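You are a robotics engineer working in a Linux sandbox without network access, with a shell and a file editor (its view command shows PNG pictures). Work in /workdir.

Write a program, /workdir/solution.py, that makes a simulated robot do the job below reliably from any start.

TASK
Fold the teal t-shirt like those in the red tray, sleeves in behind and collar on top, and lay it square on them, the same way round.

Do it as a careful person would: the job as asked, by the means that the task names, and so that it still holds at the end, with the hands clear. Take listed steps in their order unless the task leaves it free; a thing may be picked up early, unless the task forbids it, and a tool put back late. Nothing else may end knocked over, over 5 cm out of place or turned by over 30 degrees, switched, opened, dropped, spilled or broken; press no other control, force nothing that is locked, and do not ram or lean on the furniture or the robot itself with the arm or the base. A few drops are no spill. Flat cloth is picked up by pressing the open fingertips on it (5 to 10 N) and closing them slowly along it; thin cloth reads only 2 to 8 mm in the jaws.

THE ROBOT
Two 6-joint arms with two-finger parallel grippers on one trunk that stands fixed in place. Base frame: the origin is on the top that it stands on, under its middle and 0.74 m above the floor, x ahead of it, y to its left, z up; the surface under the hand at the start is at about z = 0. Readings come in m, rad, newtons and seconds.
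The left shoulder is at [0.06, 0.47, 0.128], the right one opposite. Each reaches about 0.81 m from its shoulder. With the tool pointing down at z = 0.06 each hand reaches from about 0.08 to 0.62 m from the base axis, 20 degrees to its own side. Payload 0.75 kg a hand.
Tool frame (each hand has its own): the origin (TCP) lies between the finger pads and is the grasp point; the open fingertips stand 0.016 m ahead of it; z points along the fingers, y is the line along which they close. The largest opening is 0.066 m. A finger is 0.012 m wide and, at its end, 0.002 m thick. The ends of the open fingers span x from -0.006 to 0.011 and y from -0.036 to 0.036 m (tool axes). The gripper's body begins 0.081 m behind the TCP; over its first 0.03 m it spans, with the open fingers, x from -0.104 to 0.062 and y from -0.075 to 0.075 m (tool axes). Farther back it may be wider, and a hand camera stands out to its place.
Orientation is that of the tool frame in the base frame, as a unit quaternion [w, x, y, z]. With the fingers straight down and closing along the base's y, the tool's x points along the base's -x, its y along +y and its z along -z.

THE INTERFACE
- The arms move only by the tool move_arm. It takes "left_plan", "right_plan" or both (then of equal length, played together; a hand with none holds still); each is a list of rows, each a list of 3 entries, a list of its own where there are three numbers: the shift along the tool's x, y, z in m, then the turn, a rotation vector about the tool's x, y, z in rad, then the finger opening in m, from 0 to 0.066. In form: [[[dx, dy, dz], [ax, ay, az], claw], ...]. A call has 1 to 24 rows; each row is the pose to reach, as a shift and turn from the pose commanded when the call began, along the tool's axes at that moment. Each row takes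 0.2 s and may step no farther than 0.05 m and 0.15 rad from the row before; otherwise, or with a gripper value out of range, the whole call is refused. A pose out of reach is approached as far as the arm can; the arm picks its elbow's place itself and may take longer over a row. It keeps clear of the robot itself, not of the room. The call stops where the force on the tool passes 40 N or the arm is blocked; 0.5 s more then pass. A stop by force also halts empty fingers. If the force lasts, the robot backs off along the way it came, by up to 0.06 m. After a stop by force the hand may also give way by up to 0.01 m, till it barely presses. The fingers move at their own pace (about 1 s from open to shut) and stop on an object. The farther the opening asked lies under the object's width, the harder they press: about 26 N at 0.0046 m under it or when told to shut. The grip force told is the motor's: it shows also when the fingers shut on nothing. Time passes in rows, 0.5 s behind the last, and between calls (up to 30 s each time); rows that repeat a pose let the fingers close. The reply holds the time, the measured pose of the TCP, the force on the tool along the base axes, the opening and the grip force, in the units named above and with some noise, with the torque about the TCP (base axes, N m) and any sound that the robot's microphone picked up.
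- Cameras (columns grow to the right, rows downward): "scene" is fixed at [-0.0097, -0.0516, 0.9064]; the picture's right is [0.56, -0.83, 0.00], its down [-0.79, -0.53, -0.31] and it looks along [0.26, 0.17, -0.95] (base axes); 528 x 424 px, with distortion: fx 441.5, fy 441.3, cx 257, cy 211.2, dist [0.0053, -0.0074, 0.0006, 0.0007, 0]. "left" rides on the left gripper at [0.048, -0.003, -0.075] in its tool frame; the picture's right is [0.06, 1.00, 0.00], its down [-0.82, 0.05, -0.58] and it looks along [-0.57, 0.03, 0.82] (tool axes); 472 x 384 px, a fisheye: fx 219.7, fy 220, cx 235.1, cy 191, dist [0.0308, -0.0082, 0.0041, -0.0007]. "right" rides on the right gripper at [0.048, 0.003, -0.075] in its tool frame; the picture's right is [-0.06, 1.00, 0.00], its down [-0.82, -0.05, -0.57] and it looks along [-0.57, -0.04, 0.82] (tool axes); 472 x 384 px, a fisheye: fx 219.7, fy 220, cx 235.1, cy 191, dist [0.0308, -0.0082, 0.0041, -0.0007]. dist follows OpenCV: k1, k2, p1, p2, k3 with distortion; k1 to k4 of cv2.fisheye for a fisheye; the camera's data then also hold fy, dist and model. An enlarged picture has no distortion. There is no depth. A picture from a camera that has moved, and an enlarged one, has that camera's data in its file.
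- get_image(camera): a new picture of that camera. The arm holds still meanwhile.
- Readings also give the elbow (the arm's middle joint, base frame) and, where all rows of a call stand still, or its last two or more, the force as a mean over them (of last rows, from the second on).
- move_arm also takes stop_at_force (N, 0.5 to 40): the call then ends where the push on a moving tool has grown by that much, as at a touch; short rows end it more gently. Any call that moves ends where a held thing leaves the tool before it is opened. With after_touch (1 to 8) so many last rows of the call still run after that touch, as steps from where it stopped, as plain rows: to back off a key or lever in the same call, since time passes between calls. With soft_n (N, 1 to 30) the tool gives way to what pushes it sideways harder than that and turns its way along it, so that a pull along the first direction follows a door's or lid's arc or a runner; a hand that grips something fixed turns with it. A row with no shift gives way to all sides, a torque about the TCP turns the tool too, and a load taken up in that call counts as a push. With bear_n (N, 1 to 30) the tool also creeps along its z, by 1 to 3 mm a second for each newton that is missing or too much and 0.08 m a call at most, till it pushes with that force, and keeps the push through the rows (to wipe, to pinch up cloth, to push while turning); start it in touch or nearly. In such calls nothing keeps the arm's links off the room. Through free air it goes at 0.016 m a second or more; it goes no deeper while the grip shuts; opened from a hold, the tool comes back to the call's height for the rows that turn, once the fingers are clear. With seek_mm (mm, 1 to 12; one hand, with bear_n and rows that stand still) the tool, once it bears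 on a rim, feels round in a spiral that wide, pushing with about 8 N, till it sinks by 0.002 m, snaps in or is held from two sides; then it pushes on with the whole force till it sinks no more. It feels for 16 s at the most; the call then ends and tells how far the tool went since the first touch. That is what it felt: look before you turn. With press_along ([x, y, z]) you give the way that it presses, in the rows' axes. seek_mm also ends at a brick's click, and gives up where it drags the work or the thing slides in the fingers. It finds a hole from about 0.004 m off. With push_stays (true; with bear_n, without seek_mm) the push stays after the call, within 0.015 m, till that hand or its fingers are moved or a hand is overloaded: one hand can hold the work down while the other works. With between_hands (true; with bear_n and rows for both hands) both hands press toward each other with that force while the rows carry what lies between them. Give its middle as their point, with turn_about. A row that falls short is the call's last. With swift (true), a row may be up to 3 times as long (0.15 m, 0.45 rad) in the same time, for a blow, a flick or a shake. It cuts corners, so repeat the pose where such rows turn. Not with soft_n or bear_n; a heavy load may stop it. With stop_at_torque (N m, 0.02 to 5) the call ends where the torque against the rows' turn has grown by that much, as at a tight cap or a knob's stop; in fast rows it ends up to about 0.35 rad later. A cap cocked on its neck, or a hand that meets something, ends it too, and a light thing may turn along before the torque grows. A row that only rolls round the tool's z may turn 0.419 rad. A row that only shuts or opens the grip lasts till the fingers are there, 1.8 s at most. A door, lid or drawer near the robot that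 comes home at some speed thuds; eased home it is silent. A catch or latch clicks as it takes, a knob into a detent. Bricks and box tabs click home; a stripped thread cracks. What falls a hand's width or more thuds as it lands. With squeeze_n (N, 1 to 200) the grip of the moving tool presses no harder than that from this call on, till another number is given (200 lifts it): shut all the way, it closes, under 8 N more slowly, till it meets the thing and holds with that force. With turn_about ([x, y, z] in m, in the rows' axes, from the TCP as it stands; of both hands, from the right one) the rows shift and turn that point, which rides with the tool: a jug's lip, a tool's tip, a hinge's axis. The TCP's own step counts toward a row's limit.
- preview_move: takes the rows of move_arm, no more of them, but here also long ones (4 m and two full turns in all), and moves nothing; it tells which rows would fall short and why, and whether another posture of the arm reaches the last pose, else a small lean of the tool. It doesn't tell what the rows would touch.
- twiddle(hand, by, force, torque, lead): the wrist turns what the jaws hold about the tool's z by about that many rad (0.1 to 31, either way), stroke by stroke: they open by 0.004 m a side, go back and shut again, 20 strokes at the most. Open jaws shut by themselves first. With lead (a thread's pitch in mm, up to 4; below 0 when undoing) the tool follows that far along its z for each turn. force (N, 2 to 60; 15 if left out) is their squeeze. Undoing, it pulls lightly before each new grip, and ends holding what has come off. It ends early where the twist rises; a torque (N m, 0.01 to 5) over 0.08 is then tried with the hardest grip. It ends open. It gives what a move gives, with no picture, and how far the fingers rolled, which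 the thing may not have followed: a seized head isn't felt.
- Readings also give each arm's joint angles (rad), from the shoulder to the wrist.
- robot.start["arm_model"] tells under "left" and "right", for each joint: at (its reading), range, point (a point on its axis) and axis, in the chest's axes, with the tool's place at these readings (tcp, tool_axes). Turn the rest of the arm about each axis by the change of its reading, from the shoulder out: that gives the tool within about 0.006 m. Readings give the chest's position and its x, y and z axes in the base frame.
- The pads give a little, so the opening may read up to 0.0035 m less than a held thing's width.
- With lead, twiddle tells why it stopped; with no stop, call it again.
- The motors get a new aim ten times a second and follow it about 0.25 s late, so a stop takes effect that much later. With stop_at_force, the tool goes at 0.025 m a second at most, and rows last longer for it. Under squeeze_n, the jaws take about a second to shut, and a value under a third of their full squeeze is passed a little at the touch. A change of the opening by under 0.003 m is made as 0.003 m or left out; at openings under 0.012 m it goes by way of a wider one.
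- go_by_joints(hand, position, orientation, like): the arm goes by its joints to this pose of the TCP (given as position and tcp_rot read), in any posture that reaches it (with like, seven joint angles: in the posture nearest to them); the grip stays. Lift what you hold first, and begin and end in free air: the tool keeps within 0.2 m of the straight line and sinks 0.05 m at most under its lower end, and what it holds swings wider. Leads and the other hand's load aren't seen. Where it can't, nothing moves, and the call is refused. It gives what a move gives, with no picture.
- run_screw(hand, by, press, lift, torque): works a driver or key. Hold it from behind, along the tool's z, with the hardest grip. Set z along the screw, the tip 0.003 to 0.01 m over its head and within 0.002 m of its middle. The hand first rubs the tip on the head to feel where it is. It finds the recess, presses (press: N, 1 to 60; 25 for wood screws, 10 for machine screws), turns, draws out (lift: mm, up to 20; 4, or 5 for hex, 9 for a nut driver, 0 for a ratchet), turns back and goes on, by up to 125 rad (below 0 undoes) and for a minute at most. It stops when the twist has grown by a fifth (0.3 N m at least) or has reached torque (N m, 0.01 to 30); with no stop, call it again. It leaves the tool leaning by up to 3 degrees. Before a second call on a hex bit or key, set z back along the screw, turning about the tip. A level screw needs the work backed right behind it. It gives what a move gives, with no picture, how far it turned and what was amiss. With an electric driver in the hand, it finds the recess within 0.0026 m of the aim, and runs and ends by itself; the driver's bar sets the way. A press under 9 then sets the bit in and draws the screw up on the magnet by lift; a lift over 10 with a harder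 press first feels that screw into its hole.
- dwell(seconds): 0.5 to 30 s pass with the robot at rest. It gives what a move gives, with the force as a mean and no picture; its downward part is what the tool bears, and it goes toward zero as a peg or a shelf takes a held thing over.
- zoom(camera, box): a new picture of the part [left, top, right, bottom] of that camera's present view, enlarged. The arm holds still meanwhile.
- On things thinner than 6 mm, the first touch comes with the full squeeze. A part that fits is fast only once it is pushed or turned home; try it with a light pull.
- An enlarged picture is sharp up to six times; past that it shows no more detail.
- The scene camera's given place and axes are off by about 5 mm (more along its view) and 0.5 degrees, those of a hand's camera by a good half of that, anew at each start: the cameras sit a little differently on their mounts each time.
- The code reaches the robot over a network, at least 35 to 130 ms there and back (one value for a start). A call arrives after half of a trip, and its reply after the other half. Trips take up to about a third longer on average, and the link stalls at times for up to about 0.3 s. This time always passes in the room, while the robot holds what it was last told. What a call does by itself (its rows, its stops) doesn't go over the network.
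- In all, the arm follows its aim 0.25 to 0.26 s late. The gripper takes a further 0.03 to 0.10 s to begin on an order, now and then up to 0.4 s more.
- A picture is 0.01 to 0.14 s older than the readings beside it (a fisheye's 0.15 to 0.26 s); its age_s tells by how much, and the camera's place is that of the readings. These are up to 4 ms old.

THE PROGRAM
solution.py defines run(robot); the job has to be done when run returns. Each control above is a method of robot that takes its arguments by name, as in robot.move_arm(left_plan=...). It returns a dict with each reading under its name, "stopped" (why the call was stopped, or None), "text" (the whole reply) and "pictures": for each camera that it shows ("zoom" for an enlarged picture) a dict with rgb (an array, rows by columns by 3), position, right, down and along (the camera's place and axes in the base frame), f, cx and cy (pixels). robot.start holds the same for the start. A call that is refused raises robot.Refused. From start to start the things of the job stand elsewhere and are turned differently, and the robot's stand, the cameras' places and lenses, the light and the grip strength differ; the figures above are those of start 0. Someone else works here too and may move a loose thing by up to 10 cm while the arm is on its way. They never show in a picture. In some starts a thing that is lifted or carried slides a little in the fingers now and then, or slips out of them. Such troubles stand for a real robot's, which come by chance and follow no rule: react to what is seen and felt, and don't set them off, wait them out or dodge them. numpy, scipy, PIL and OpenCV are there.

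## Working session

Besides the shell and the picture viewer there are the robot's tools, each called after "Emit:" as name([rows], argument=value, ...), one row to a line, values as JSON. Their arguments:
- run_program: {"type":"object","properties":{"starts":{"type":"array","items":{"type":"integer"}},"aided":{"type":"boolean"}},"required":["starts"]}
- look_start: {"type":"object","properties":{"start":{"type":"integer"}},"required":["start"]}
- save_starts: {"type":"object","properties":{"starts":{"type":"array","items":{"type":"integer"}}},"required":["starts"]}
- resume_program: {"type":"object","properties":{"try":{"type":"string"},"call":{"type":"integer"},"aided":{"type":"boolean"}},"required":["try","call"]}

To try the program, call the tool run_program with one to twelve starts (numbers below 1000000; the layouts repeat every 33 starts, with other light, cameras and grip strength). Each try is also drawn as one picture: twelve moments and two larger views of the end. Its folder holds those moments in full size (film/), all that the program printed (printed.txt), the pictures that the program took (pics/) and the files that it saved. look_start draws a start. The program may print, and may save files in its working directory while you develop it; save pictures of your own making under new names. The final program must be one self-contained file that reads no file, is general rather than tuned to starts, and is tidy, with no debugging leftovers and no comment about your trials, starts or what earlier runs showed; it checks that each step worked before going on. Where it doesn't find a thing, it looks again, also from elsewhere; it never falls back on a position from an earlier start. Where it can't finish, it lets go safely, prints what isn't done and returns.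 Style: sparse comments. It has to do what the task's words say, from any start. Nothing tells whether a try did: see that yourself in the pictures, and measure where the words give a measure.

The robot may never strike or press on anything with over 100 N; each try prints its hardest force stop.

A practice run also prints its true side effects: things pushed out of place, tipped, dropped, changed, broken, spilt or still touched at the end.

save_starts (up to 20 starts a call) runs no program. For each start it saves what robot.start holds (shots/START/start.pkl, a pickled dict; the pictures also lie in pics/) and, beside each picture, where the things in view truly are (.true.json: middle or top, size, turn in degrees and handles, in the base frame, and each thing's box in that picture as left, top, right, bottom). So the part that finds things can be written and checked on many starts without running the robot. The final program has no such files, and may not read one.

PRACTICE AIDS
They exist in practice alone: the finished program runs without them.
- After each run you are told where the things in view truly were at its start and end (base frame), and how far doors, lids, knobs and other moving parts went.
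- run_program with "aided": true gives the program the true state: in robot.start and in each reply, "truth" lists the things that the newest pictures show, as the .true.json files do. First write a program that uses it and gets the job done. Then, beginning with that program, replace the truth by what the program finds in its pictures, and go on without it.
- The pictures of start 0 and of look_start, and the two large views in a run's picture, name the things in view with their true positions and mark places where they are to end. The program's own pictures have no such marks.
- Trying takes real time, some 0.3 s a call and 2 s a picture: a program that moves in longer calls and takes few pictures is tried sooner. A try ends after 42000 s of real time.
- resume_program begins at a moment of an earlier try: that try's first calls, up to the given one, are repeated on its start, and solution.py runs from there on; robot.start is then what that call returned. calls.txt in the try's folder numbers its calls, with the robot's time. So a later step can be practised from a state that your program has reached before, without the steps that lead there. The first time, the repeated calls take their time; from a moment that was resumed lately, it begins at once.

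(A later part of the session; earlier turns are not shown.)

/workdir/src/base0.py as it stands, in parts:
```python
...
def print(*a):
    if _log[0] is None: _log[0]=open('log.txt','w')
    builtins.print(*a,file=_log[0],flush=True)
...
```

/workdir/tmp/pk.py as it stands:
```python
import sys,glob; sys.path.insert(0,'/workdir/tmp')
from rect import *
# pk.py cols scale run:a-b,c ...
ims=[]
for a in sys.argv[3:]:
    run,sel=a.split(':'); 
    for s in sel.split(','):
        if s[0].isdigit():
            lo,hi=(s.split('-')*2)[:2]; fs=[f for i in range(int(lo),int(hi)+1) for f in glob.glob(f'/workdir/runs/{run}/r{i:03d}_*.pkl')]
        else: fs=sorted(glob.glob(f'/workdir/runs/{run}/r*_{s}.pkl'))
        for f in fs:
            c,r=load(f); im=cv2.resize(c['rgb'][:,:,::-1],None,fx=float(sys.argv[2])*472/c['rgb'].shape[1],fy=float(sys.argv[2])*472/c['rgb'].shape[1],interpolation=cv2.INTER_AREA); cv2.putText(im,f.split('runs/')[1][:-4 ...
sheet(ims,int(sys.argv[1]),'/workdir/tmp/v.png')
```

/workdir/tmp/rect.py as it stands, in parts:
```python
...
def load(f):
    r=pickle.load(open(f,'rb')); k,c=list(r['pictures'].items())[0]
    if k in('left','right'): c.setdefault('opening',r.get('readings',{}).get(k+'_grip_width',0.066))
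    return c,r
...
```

View /workdir/tmp/v.png

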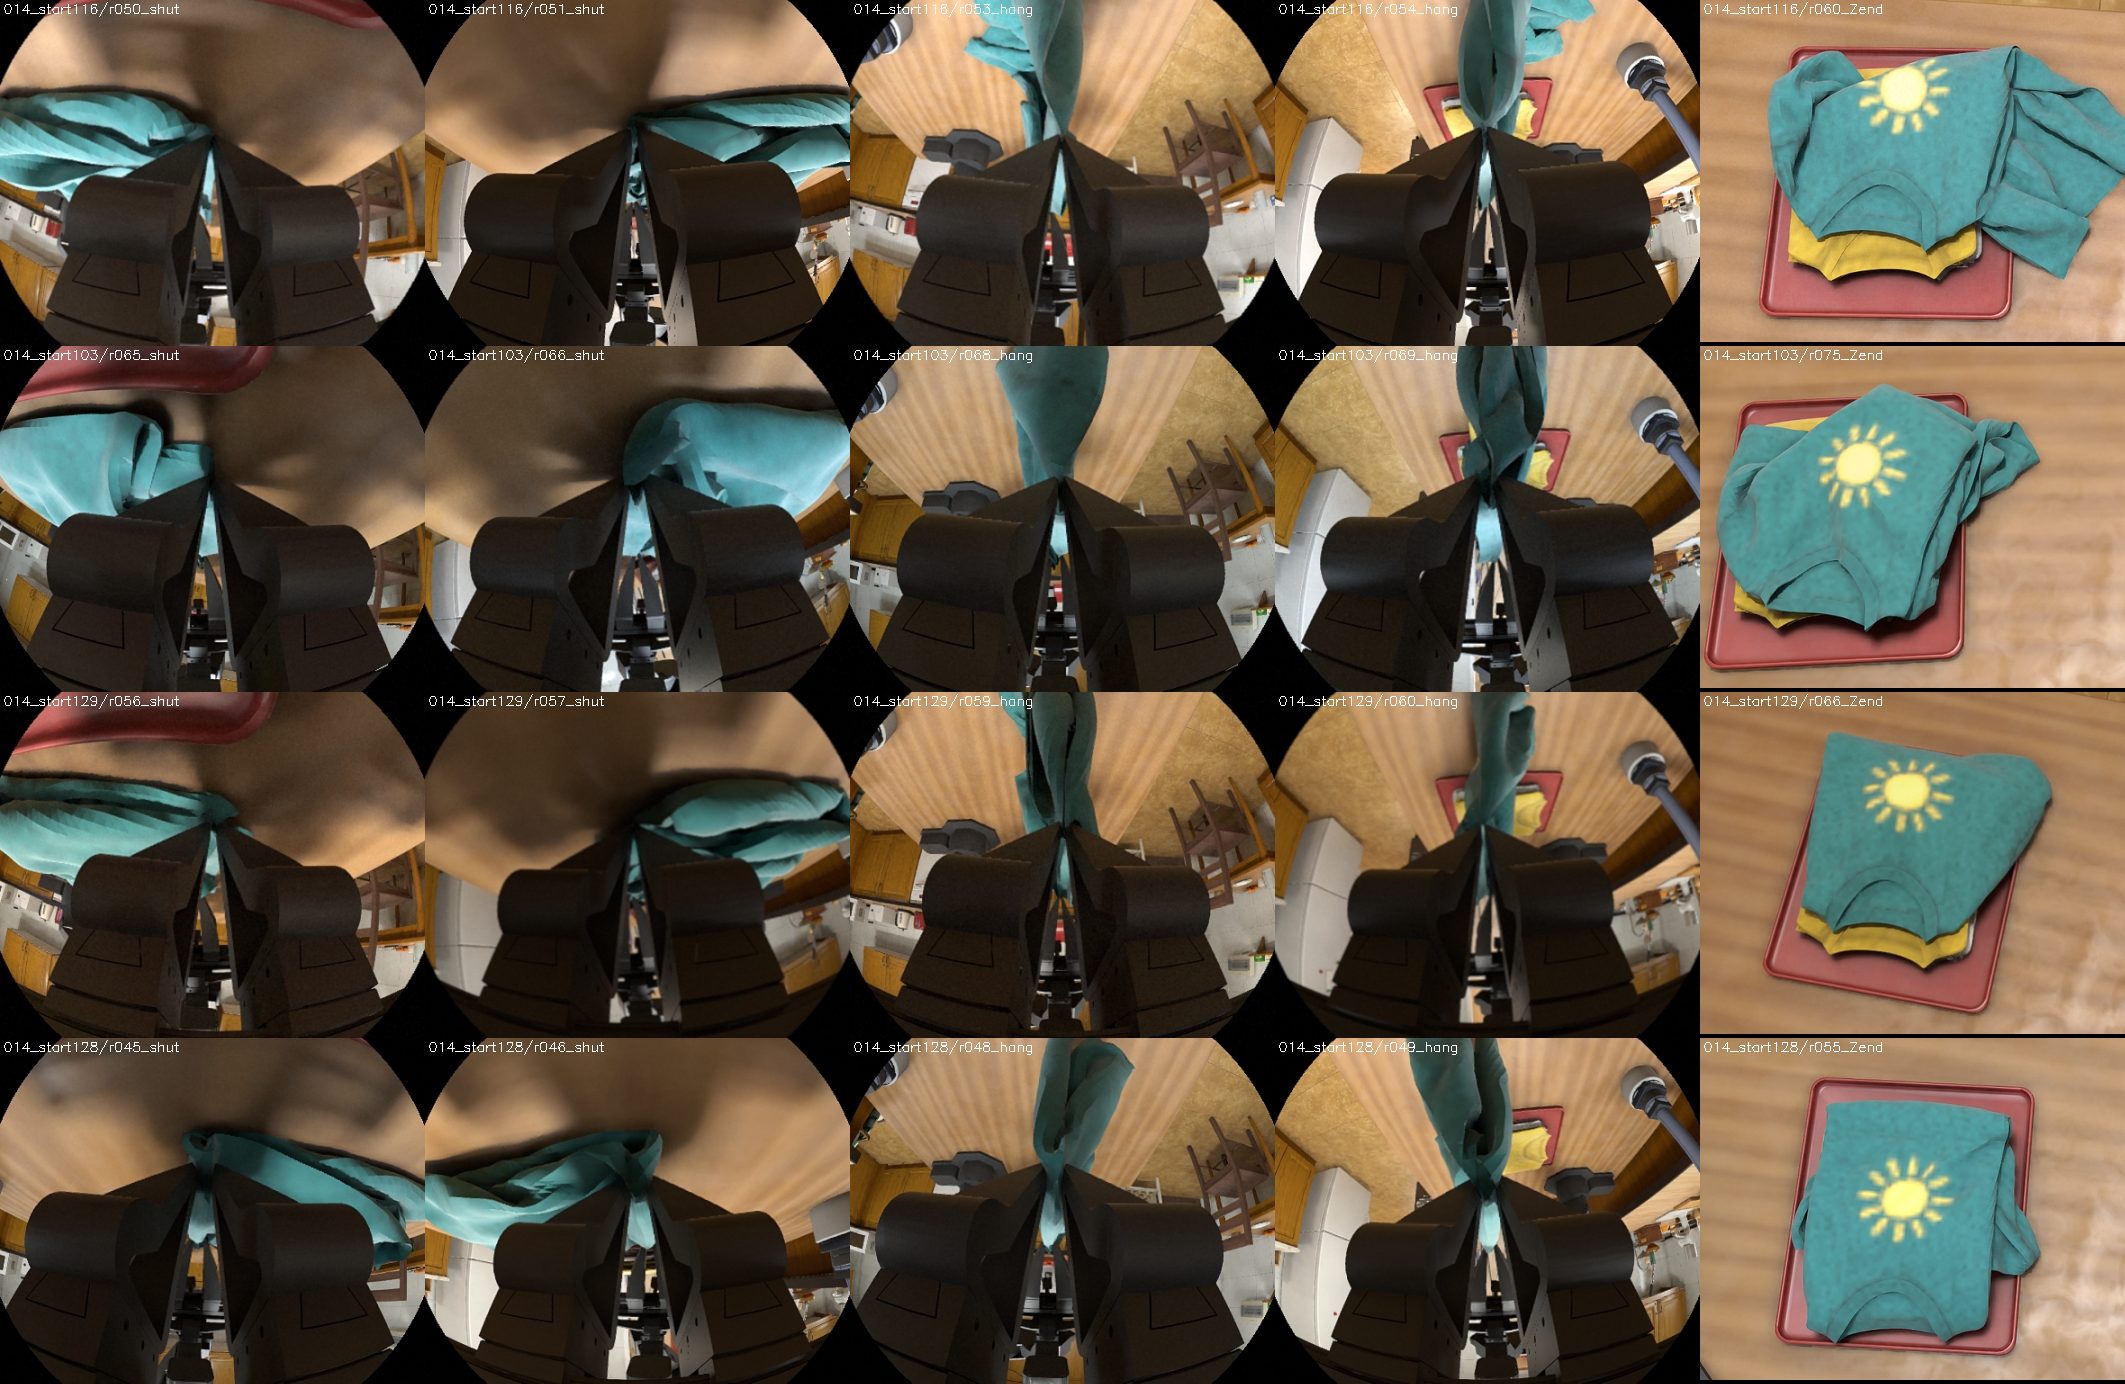

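```bash
cd /workdir && rm -f tmp/v.png; python3 tmp/pk.py 4 1.1 014_start128:43,44,47-51,53; grep -B14 -A1 SETBACK runs/014_start108/log.txt | cut -c1-200| sed 's/w=[0-9]* //' | head -16; grep -E 'TRAY|mv.*g[0-9]\.|/1[0-9]$|/2[0-9]$' runs/014_start114/log.txt | cut -c1-130| sed 's/w=[0-9]* //' | head -20; grep -E 'stopped' runs/014_start116/log.txt | grep mv | cut -c1-330
```

```text
  mv31 t=40.2 n=11  | l [0.216, 0.07, 0.048] e[3, -1, 3] r1 F[0, -1, 2] g32.2/0 | r [0.229, -0.231, 0.052] e[2, 1, 6] r1 F[0, 0, 2] g31.7/0
  pic13 call32 left
  aim left [0.209 0.071] [ 0.002 -0.006] 0.97
  pic14 call33 right
  aim right [ 0.223 -0.232] [-0.008  0.004] 0.93
  mv34 t=41.5 n=3  | l [0.217, 0.065, 0.019] e[4, -4, 8] r1 F[-1, 1, 9] g32.0/0 | r [0.219, -0.228, 0.02] e[3, 2, 6] r1 F[0, 0, 7] g31.5/0
  mv35 t=47.0 n=1  | l [0.215, 0.063, 0.019] e[3, -6, 8] r1 F[0, 1, 8] g0.0/6 | r [0.219, -0.227, 0.019] e[3, 3, 6] r2 F[1, 1, 11] g3.0/14
  mv36 t=48.6 n=1 stopped in row 1 (left hand): the held thing left the tool; the commanded pose is now the measured one | l [0.211, 0.072, 0.026] e[-1, 4, -10] r1 F[0, 0, 1] g0.0/5
   TEXT  0.0967, -0.4131, 0.426] left joints allow a turn about the tool's z of: [4.189, -1.745] chest position: [-0.0, 0.0001, 0.1279] chest axes: [[1.0, 0.0, 0.0], [0.0, 1.0, -0.0001], [0.0, 0.0001,
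  mv37 t=49.9 n=1  | l [0.211, 0.072, 0.026] e[0, 0, 0] r0 F[0, 0, 0] g47.6/0
  mv38 t=50.9 n=2  | l [0.213, 0.068, 0.019] e[1, 0, 8] r1 F[-2, 5, 8] g47.1/0
  mv39 t=53.6 n=1  | l [0.213, 0.065, 0.019] e[0, -4, 8] r1 F[-1, 1, 6] g0.0/8
  pic15 call40 shut
  pic16 call41 shut
SETBACK the fingers shut on nothing time_s: 53.6
left_position: [0.2129, 0.0648, 0.0191]
  TRAY err [-3.619  9.272] -0.4 [0.182, -0.217, 0.007] -79.0
  TRAY err [-3.529  9.24 ] -0.5 [0.182, -0.217, 0.007] -79.0
  TRAY err [-3.306  9.641] -0.4 [0.182, -0.217, 0.007] -79.0
  TRAY err [-4.697  8.772] -0.5 [0.182, -0.217, 0.007] -79.0
  TRAY err [-4.426  9.995] -0.5 [0.182, -0.217, 0.007] -79.0
  TRAY err [-5.46  10.433] -0.5 [0.182, -0.217, 0.007] -79.0
  TRAY err [-4.392  9.162] -0.5 [0.182, -0.217, 0.007] -79.0
  TRAY err [-5.639  9.242] -0.5 [0.182, -0.217, 0.007] -79.0
  TRAY err [-2.383  9.313] -0.4 [0.182, -0.217, 0.007] -79.0
  TRAY err [-3.956  8.786] -0.5 [0.182, -0.217, 0.007] -79.0
  mv139 t=177.0 w=3239 n=7 stopped in row 7 (left hand): the force on the tool passed its limit at 40 N (the readings are from after the stop); the commanded pose is now the measured one | l [0.211, 0.235, 0.062] e[30, 120, -44] r40 F[-2, 3, -1] g32.3/0
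  mv141 t=179.6 w=3299 n=6 stopped in row 6 (left hand): the force on the tool passed its limit at 58 N (the readings are from after the stop); the commanded pose is now the measured one | l [0.192, 0.104, 0.056] e[11, -11, 39] r5 F[0, 0, 6] g32.3/0
```

View /workdir/tmp/v.png

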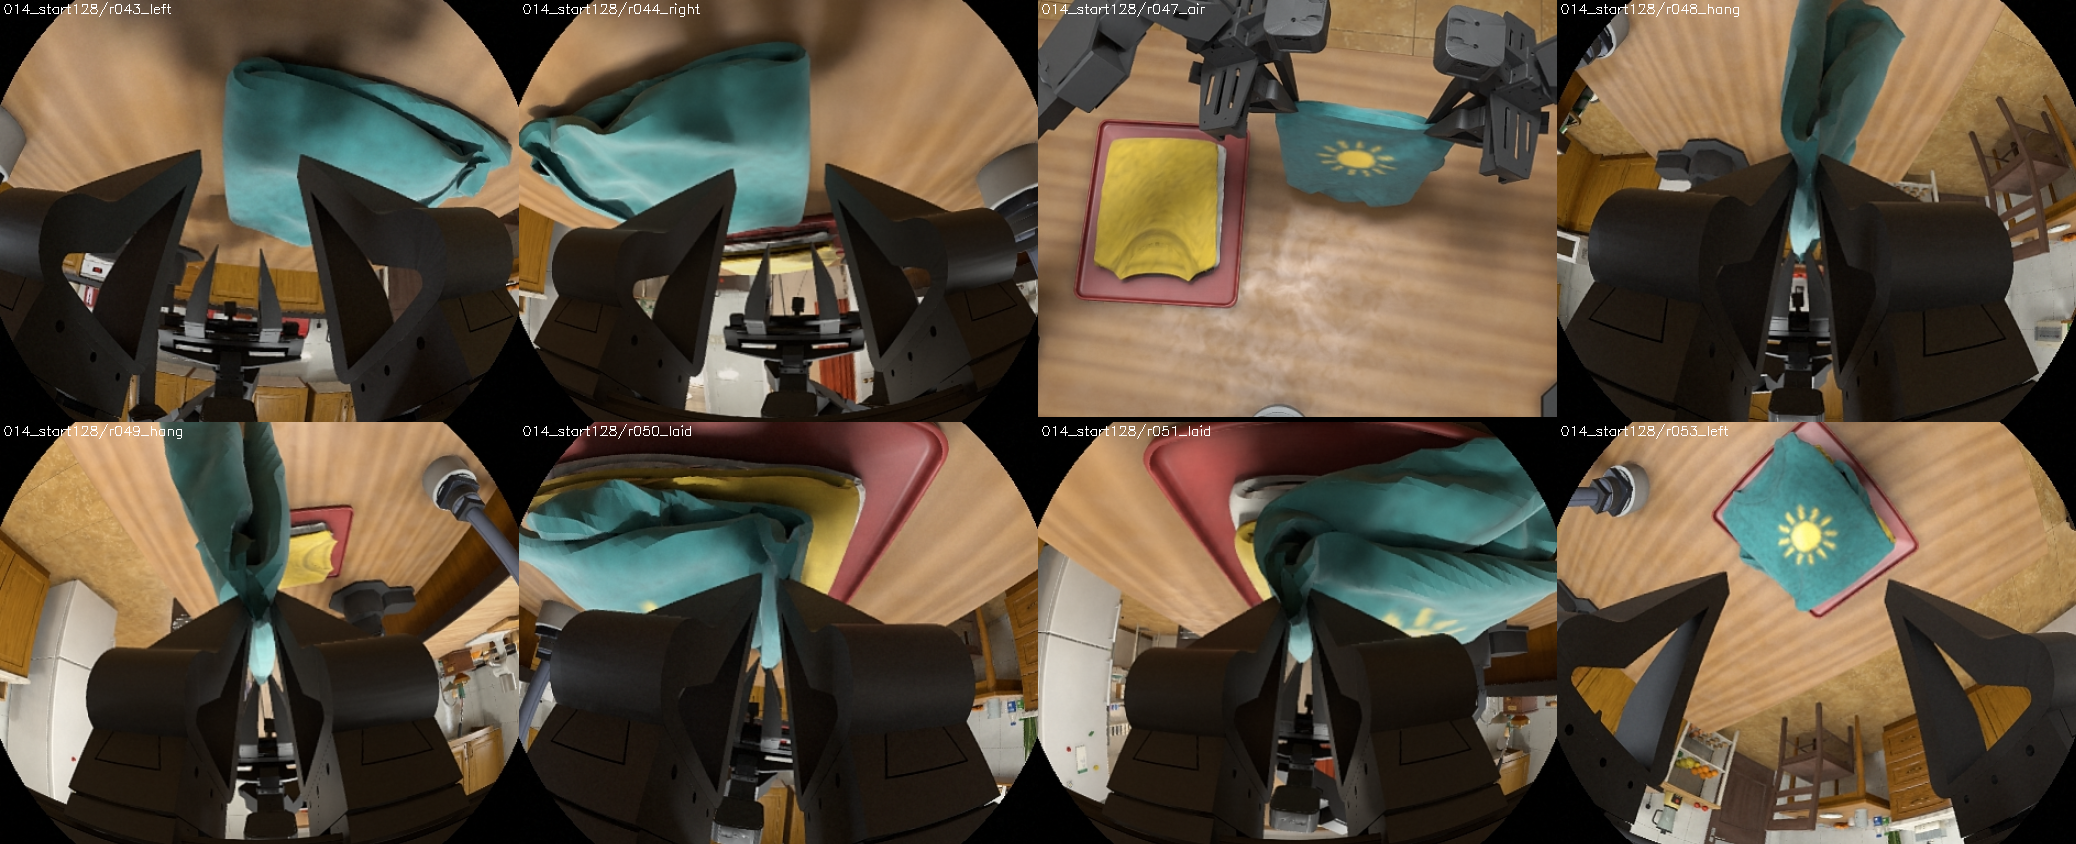

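```bash
cd /workdir && rm -f tmp/v.png; python3 tmp/pk.py 4 1.1 014_start108:13,15 014_start114:2,3 ; grep -hoE 'g[0-9]\.[0-9]/[0-9]+' runs/01[134]_start*/log.txt | grep -E 'g[01]\.' | sort | uniq -c | tr '\n' ' '; echo; sed -n '/mv124/,/mv143/p' runs/014_start116/log.txt | grep -v pic | cut -c1-300| sed 's/w=[0-9]* //'; python3 - <<'E'
import pickle,glob
for f in sorted(glob.glob('/workdir/runs/014_start116/r0[456]*.pkl'))[6:24]:
    r=pickle.load(open(f,'rb'))['readings']; print(f[-18:],r['left_joint angles'])
E
```

```text
      5 g0.0/0       1 g0.0/1       2 g0.0/12       1 g0.0/13       1 g0.0/18       2 g0.0/19       2 g0.0/21       2 g0.0/22       2 g0.0/25       3 g0.0/26       1 g0.0/3       3 g0.0/5       1 g0.0/6       1 g0.0/8       1 g0.2/28       1 g0.4/2       1 g0.9/28       2 g1.4/16       3 g1.5/16       1 g1.5/18       1 g1.5/19       1 g1.6/16       2 g1.6/17       1 g1.7/15       1 g1.8/15       6 g1.8/16       1 g1.8/18       1 g1.8/19       1 g1.9/15       3 g1.9/16       2 g1.9/17       2 g1.9/19       1 g1.9/20 
  mv124 t=160.5 n=22  | l [0.236, 0.279, 0.09] e[12, -4, 18] r28 F[1, 0, 2] g1.4/16 | r [0.251, 0.121, 0.079] e[14, 0, -1] r2 F[2, 7, -1] g2.2/16
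   TEXT  .0, 1.332, -0.457, 0.588, -0.129] right_elbow: [0.111, -0.256, 0.34] left joints allow a turn about the tool's z of: [1.396, -3.316] right joints allow a turn about the tool's z of: [3.142, -2.793] chest position: [-0.0001, 0.0, 0.1279] chest axes: [[1.0, 0.0, 0.0], [0.0, 1.0, 0.0], [0.0, 0
  mv127 t=162.2 n=1  | l [0.236, 0.28, 0.09] e[13, -3, 18] r28 F[2, 0, 2] g30.6/0 | r [0.251, 0.121, 0.079] e[14, 0, -1] r2 F[2, 2, 0] g30.2/0
   TEXT  .0, 1.332, -0.457, 0.588, -0.127] right_elbow: [0.111, -0.256, 0.34] left joints allow a turn about the tool's z of: [1.396, -3.316] right joints allow a turn about the tool's z of: [3.142, -2.967] chest position: [-0.0001, 0.0, 0.1279] chest axes: [[1.0, 0.0, 0.0], [0.0, 1.0, 0.0], [0.0, 0
  mv128 t=163.3 n=2  | l [0.215, 0.304, 0.114] e[17, -9, 33] r28 F[1, -2, 0] g30.6/0 | r [0.236, 0.101, 0.11] e[14, 2, 1] r1 F[2, 7, -1] g30.2/0
   TEXT   0.0, 1.424, -0.45, 0.613, -0.131] right_elbow: [0.101, -0.28, 0.3641] left joints allow a turn about the tool's z of: [1.92, -3.84] right joints allow a turn about the tool's z of: [3.142, -2.967] chest position: [-0.0001, 0.0, 0.1279] chest axes: [[1.0, 0.0, 0.0], [0.0, 1.0, 0.0], [0.0, 0
  mv129 t=168.1 n=20  | l [0.313, 0.422, 0.26] e[63, -58, 60] r28 F[-4, 2, -3] g30.6/0 | r [0.262, -0.519, 0.208] e[12, 1, 8] r1 F[-2, 0, -3] g30.2/0
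   TEXT   2.107, 0.014, 1.541, -0.251] right_elbow: [-0.0272, -0.448, 0.4199] left joints allow a turn about the tool's z of: [3.316, -2.618] right joints allow a turn about the tool's z of: [3.316, -2.793] chest position: [-0.0001, 0.0, 0.1279] chest axes: [[1.0, 0.0, 0.0], [0.0, 1.0, 0.0], [0.0, 0
  mv131 t=169.6 n=7  | l [0.349, 0.299, 0.271] e[49, 78, -79] r40 F[-4, 4, -2] g65.9/0
   TEXT  2 right_grip_force: 0.1 right_joint angles: [-0.255, -0.489, 0.0, 2.103, 0.014, 1.543, -0.255] right_elbow: [-0.0261, -0.4481, 0.421] left joints allow a turn about the tool's z of: [3.142, -2.793] chest position: [-0.0001, 0.0, 0.1279] chest axes: [[1.0, 0.0, 0.0], [0.0, 1.0, 0.0], [0.0, 0
  tray [0.318 0.208] 3.5 [ 0.476 -0.511  0.789 -0.31  -0.597 -0.785  0.003  0.016  0.019  0.31   0.598 -0.907] [343, 227] 0.7
  TRAY err [-0.432 -0.766] 0.5 [0.318, 0.209, 0.007] 93.0
INSPECT [ 0.125 -0.016] -2.1 [0.435 0.155] 0.042 (np.float32(0.036666676), (np.float64(-0.01199999999999999), np.float64(0.08600000000000002))) 153 {'name': 'teal t-shirt', 'centre': [0.354, 0.147, 0.046], 'corners': [[0.252, 0.279, 0.052], [0.226, 0.031, 0.002], [0.37, -0.048, 0.009], [0.424, 0.297
  mv133 t=172.2 n=7  | l [0.157, 0.534, 0.274] e[-93, 54, 74] r39 F[2, 0, 3] g65.9/0
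   TEXT   right_grip_force: 0.0 right_joint angles: [-0.255, -0.489, 0.0, 2.101, 0.014, 1.543, -0.255] right_elbow: [-0.0249, -0.4478, 0.4209] left joints allow a turn about the tool's z of: [3.316, -2.618] chest position: [-0.0001, 0.0, 0.1279] chest axes: [[1.0, 0.0, 0.0], [0.0, 1.0, 0.0], [0.0, 0
  mv137 t=174.5 n=7  | l [0.348, 0.308, 0.268] e[46, 83, -82] r41 F[-5, 3, -3] g65.9/0
   TEXT   right_grip_force: 0.1 right_joint angles: [-0.255, -0.489, 0.0, 2.101, 0.014, 1.543, -0.255] right_elbow: [-0.0249, -0.4478, 0.4209] left joints allow a turn about the tool's z of: [3.142, -2.793] chest position: [-0.0001, 0.0, 0.1279] chest axes: [[1.0, 0.0, 0.0], [0.0, 1.0, 0.0], [0.0, 0
  tray [0.318 0.207] 3.5 [ 0.64  -0.388  0.881 -0.294 -0.501 -0.786 -0.072  0.011 -0.048  0.294  0.501 -0.844] [343, 230] 0.69
  TRAY err [-0.297 -1.842] 0.5 [0.318, 0.209, 0.007] 93.0
  mv139 t=177.0 n=7 stopped in row 7 (left hand): the force on the tool passed its limit at 40 N (the readings are from after the stop); the commanded pose is now the measured one | l [0.211, 0.235, 0.062] e[30, 120, -44] r40 F[-2, 3, -1] g32.3/0
   TEXT   chest position: [-0.0001, 0.0, 0.1279] chest axes: [[1.0, 0.0, 0.0], [0.0, 1.0, 0.0], [0.0, 0.0, 1.0]] stops so far: 1, the hardest at 40 N stopped in row 7 (left hand): the force on the tool passed its limit at 40 N (the readings are from after the stop); the commanded pose is now the mea
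  mv141 t=179.6 n=6 stopped in row 6 (left hand): the force on the tool passed its limit at 58 N (the readings are from after the stop); the commanded pose is now the measured one | l [0.192, 0.104, 0.056] e[11, -11, 39] r5 F[0, 0, 6] g32.3/0
   TEXT  position: [-0.0001, 0.0, 0.1279] chest axes: [[1.0, 0.0, 0.0001], [0.0, 1.0, 0.0], [-0.0001, 0.0, 1.0]] stops so far: 2, the hardest at 58 N stopped in row 6 (left hand): the force on the tool passed its limit at 58 N (the readings are from after the stop); the commanded pose is now the mea
  mv142 t=180.4 n=1  | l [0.192, 0.104, 0.057] e[0, 0, 0] r0 F[1, -3, 4] g32.3/0
  mv143 t=182.4 n=1  | l [0.191, 0.105, 0.058] e[-2, 1, 1] r1 F[-1, 0, 4] g0.0/12
116/r046_scene.pkl [-0.061, -0.56, 0.0, 2.183, 0.014, 1.524, -0.068]
6/r047_Vbundle.pkl [-0.061, -0.56, 0.0, 2.183, 0.014, 1.524, -0.068]
t116/r048_left.pkl [0.714, 0.682, 0.0, 1.199, 0.574, 1.063, -1.044]
116/r049_right.pkl [0.714, 0.682, 0.0, 1.199, 0.574, 1.063, -1.044]
t116/r050_shut.pkl [0.702, 0.742, 0.0, 1.248, 0.635, 0.956, -1.152]
t116/r051_shut.pkl [0.702, 0.742, 0.0, 1.248, 0.635, 0.956, -1.152]
rt116/r052_air.pkl [0.887, 0.283, 0.0, 1.063, 0.342, 1.381, -0.675]
t116/r053_hang.pkl [0.887, 0.283, 0.0, 1.063, 0.342, 1.381, -0.675]
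t116/r054_hang.pkl [0.887, 0.283, 0.0, 1.063, 0.342, 1.381, -0.675]
t116/r055_laid.pkl [0.771, -0.621, 0.0, 2.861, 0.974, 0.087, -1.836]
t116/r056_laid.pkl [0.771, -0.621, 0.0, 2.861, 0.974, 0.087, -1.836]
116/r057_scene.pkl [0.354, -0.072, 0.0, 1.628, -0.239, 2.019, 0.283]
t116/r058_left.pkl [0.599, 0.241, 0.0, 1.189, -0.131, 2.189, 0.199]
rt116/r059_end.pkl [0.03, -0.63, 0.0, 2.061, -0.396, 2.079, 0.353]
t116/r060_Zend.pkl [0.03, -0.63, 0.0, 2.061, -0.396, 2.079, 0.353]
116/r061_scene.pkl [0.03, -0.63, 0.0, 2.061, -0.396, 2.079, 0.353]
t116/r062_left.pkl [0.581, 0.222, 0.0, 1.229, -0.136, 2.169, 0.195]
t116/r063_left.pkl [0.948, 0.248, 0.0, 1.925, 0.072, 1.492, -0.117]
```

View /workdir/tmp/v.png

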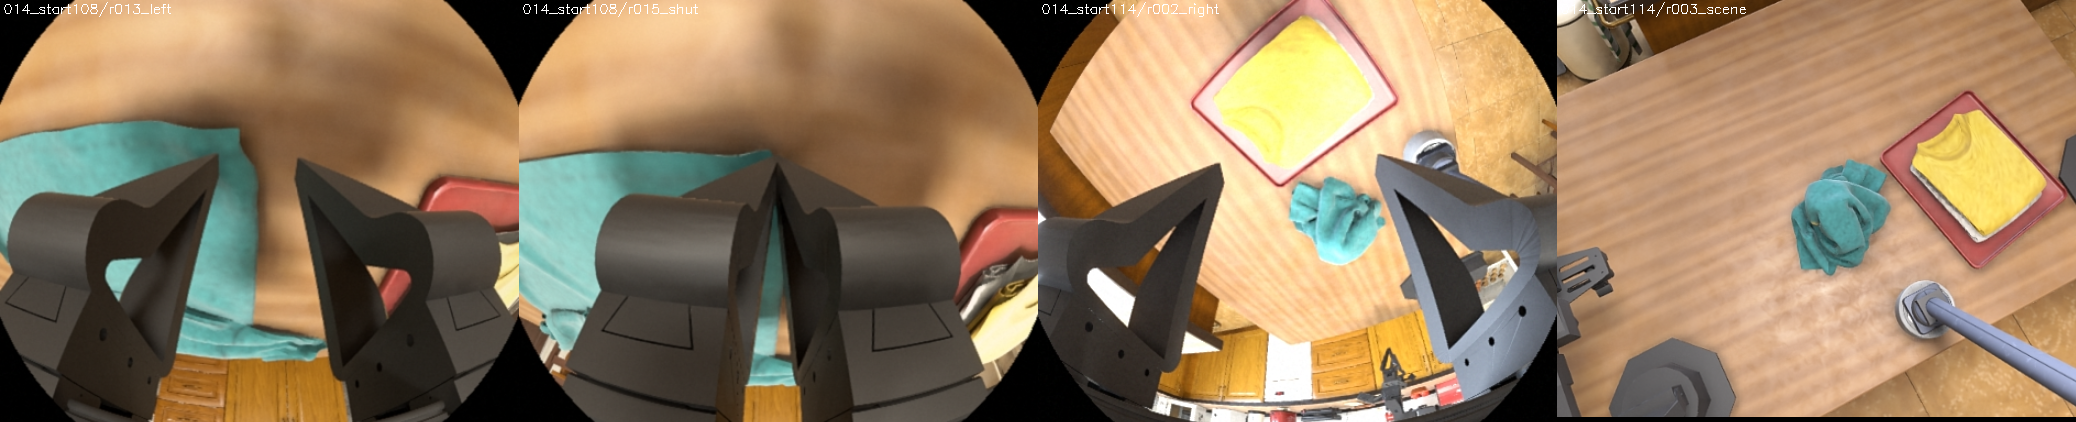

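```bash
cd /workdir
grep -E '^ *12[2-5]' runs/014_start116/calls.txt | cut -c1-300; rm -f tmp/v.png; python3 tmp/pk.py 4 1.1 014_start114:5 014_start103:24,25,30,31 014_start128:19,20 014_start103:17; for s in 116 103 128 129; do echo == $s; grep -B9 'LOOK s2' runs/014_start$s/log.txt | grep -E 'mv.*g[0-9]\.' | cut -c1-170| sed 's/w=[0-9]* //'; grep -A12 '^flat' runs/014_start$s/log.txt | grep -E 'aim' | head -4| tr '\n' ' '; echo; grep -E 'edges|^top' runs/014_start$s/log.txt;  done
```

```text
122 155.8 s get_image
123 155.8 s get_image
124 160.5 s move_arm
125 160.5 s get_image
== 116
  mv47 t=57.0 n=1  | l [0.22, 0.076, 0.018] e[4, -6, 7] r1 F[-2, 1, 7] g2.4/16 | r [0.209, -0.235, 0.018] e[4, 2, 4] r1 F[0, 0, 7] g2.2/16
  mv50 t=62.5 n=24  | l [0.414, 0.089, 0.249] e[2, 0, 5] r1 F[1, -1, 1] g2.2/16 | r [0.414, -0.199, 0.238] e[1, -1, -6] r1 F[6, 5, 3] g2.2/17
  mv51 t=64.7 n=8  | l [0.125, 0.086, 0.02] e[3, 0, -4] r1 F[0, -5, -1] g2.2/16 | r [0.128, -0.19, 0.026] e[6, 6, 2] r1 F[0, 0, 2] g2.2/17
  aim left [0.217 0.079] [-0.002  0.   ] 0.98   aim right [ 0.208 -0.228] [-0.004 -0.006] 0.96   aim left [0.404 0.153] [-0.004  0.   ] 0.98   aim right [0.123 0.085] [ 0.    -0.002] 0.98 
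  edges 1 [0.075 0.084 0.095 0.096 0.1  ]
  edges -1 [0.064 0.063 0.082 0.091 0.093]
top 0.3210075801639124 0.4216581332659945 gap 0.0911372591205156
== 103
  mv47 t=59.5 n=1  | l [0.226, 0.069, 0.019] e[2, -5, 8] r1 F[0, -1, 8] g2.4/17 | r [0.222, -0.244, 0.018] e[2, 2, 4] r1 F[-2, 1, 1] g2.4/17
  mv50 t=65.0 n=24  | l [0.41, 0.09, 0.249] e[-1, 1, 7] r1 F[-1, 1, 0] g2.1/16 | r [0.414, -0.198, 0.238] e[3, 0, -4] r1 F[5, 4, 2] g2.4/16
  mv51 t=67.2 n=8  | l [0.124, 0.084, 0.023] e[2, -2, -1] r1 F[1, -5, -1] g2.1/16 | r [0.124, -0.195, 0.022] e[2, 1, -2] r1 F[1, 4, -2] g2.4/17
  aim left [0.217 0.064] [0.006 0.006] 0.97   aim right [ 0.217 -0.243] [0.002 0.   ] 0.98   aim left [0.396 0.126] [0.    0.002] 0.97   aim right [0.115 0.071] [ 0.008 -0.008] 0.98 
  edges 1 [0.114 0.101 0.092 0.089 0.093]
  edges -1 [0.098 0.097 0.094 0.094 0.094]
top 0.3440932381704105 0.4232850126200023 gap 0.15791770008456937
== 128
  mv33 t=40.3 n=1  | l [0.211, 0.079, 0.015] e[2, -3, 7] r1 F[0, 1, 7] g1.9/17 | r [0.223, -0.218, 0.017] e[1, 4, 4] r1 F[-1, 0, 4] g2.6/16
  mv36 t=45.8 n=24  | l [0.413, 0.087, 0.25] e[0, -2, 6] r1 F[0, 1, 2] g1.9/17 | r [0.416, -0.196, 0.238] e[3, 2, -6] r1 F[6, 4, 3] g2.6/16
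  mv37 t=48.0 n=8  | l [0.124, 0.086, 0.02] e[2, 1, -4] r1 F[1, -4, -1] g1.9/16 | r [0.125, -0.194, 0.023] e[3, 2, -1] r0 F[1, 2, 0] g2.6/16
  aim left [0.22  0.093] [-0.014 -0.014] 0.97   aim right [ 0.224 -0.214] [-0.004 -0.004] 0.98   aim left [0.42  0.128] [-0.008 -0.01 ] 0.95   aim right [0.139 0.088] [-0.008  0.004] 0.97 
  edges 1 [0.086 0.09  0.092 0.092 0.091]
  edges -1 [0.098 0.099 0.091 0.089 0.088]
top 0.3615882634818885 0.42242429119757796 gap 0.14108862463005303
== 129
  mv59 t=75.8 n=1  | l [0.236, 0.083, 0.019] e[3, -5, 8] r1 F[0, -2, 9] g2.4/17 | r [0.22, -0.226, 0.018] e[2, 4, 4] r1 F[0, 1, 7] g2.6/18
  mv62 t=81.5 n=24  | l [0.41, 0.09, 0.248] e[0, 2, 7] r1 F[0, 0, 1] g2.2/16 | r [0.414, -0.198, 0.235] e[3, 0, -6] r1 F[7, 5, 3] g2.4/17
  mv63 t=83.7 n=8  | l [0.122, 0.083, 0.026] e[0, -3, 2] r1 F[1, 0, 1] g2.2/16 | r [0.128, -0.192, 0.023] e[6, 4, -1] r0 F[1, 2, 0] g2.4/17
  aim left [0.232 0.08 ] [0.002 0.006] 0.97   aim right [ 0.215 -0.221] [ 0.002 -0.006] 0.98   aim left [0.396 0.131] [-0.006  0.002] 0.97   aim right [0.116 0.076] [ 0.002 -0.002] 0.96 
  edges 1 [0.076 0.088 0.093 0.094 0.098]
  edges -1 [0.062 0.069 0.091 0.091 0.107]
top 0.3582690021754466 0.42543994538197805 gap 0.08935882720806045
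```

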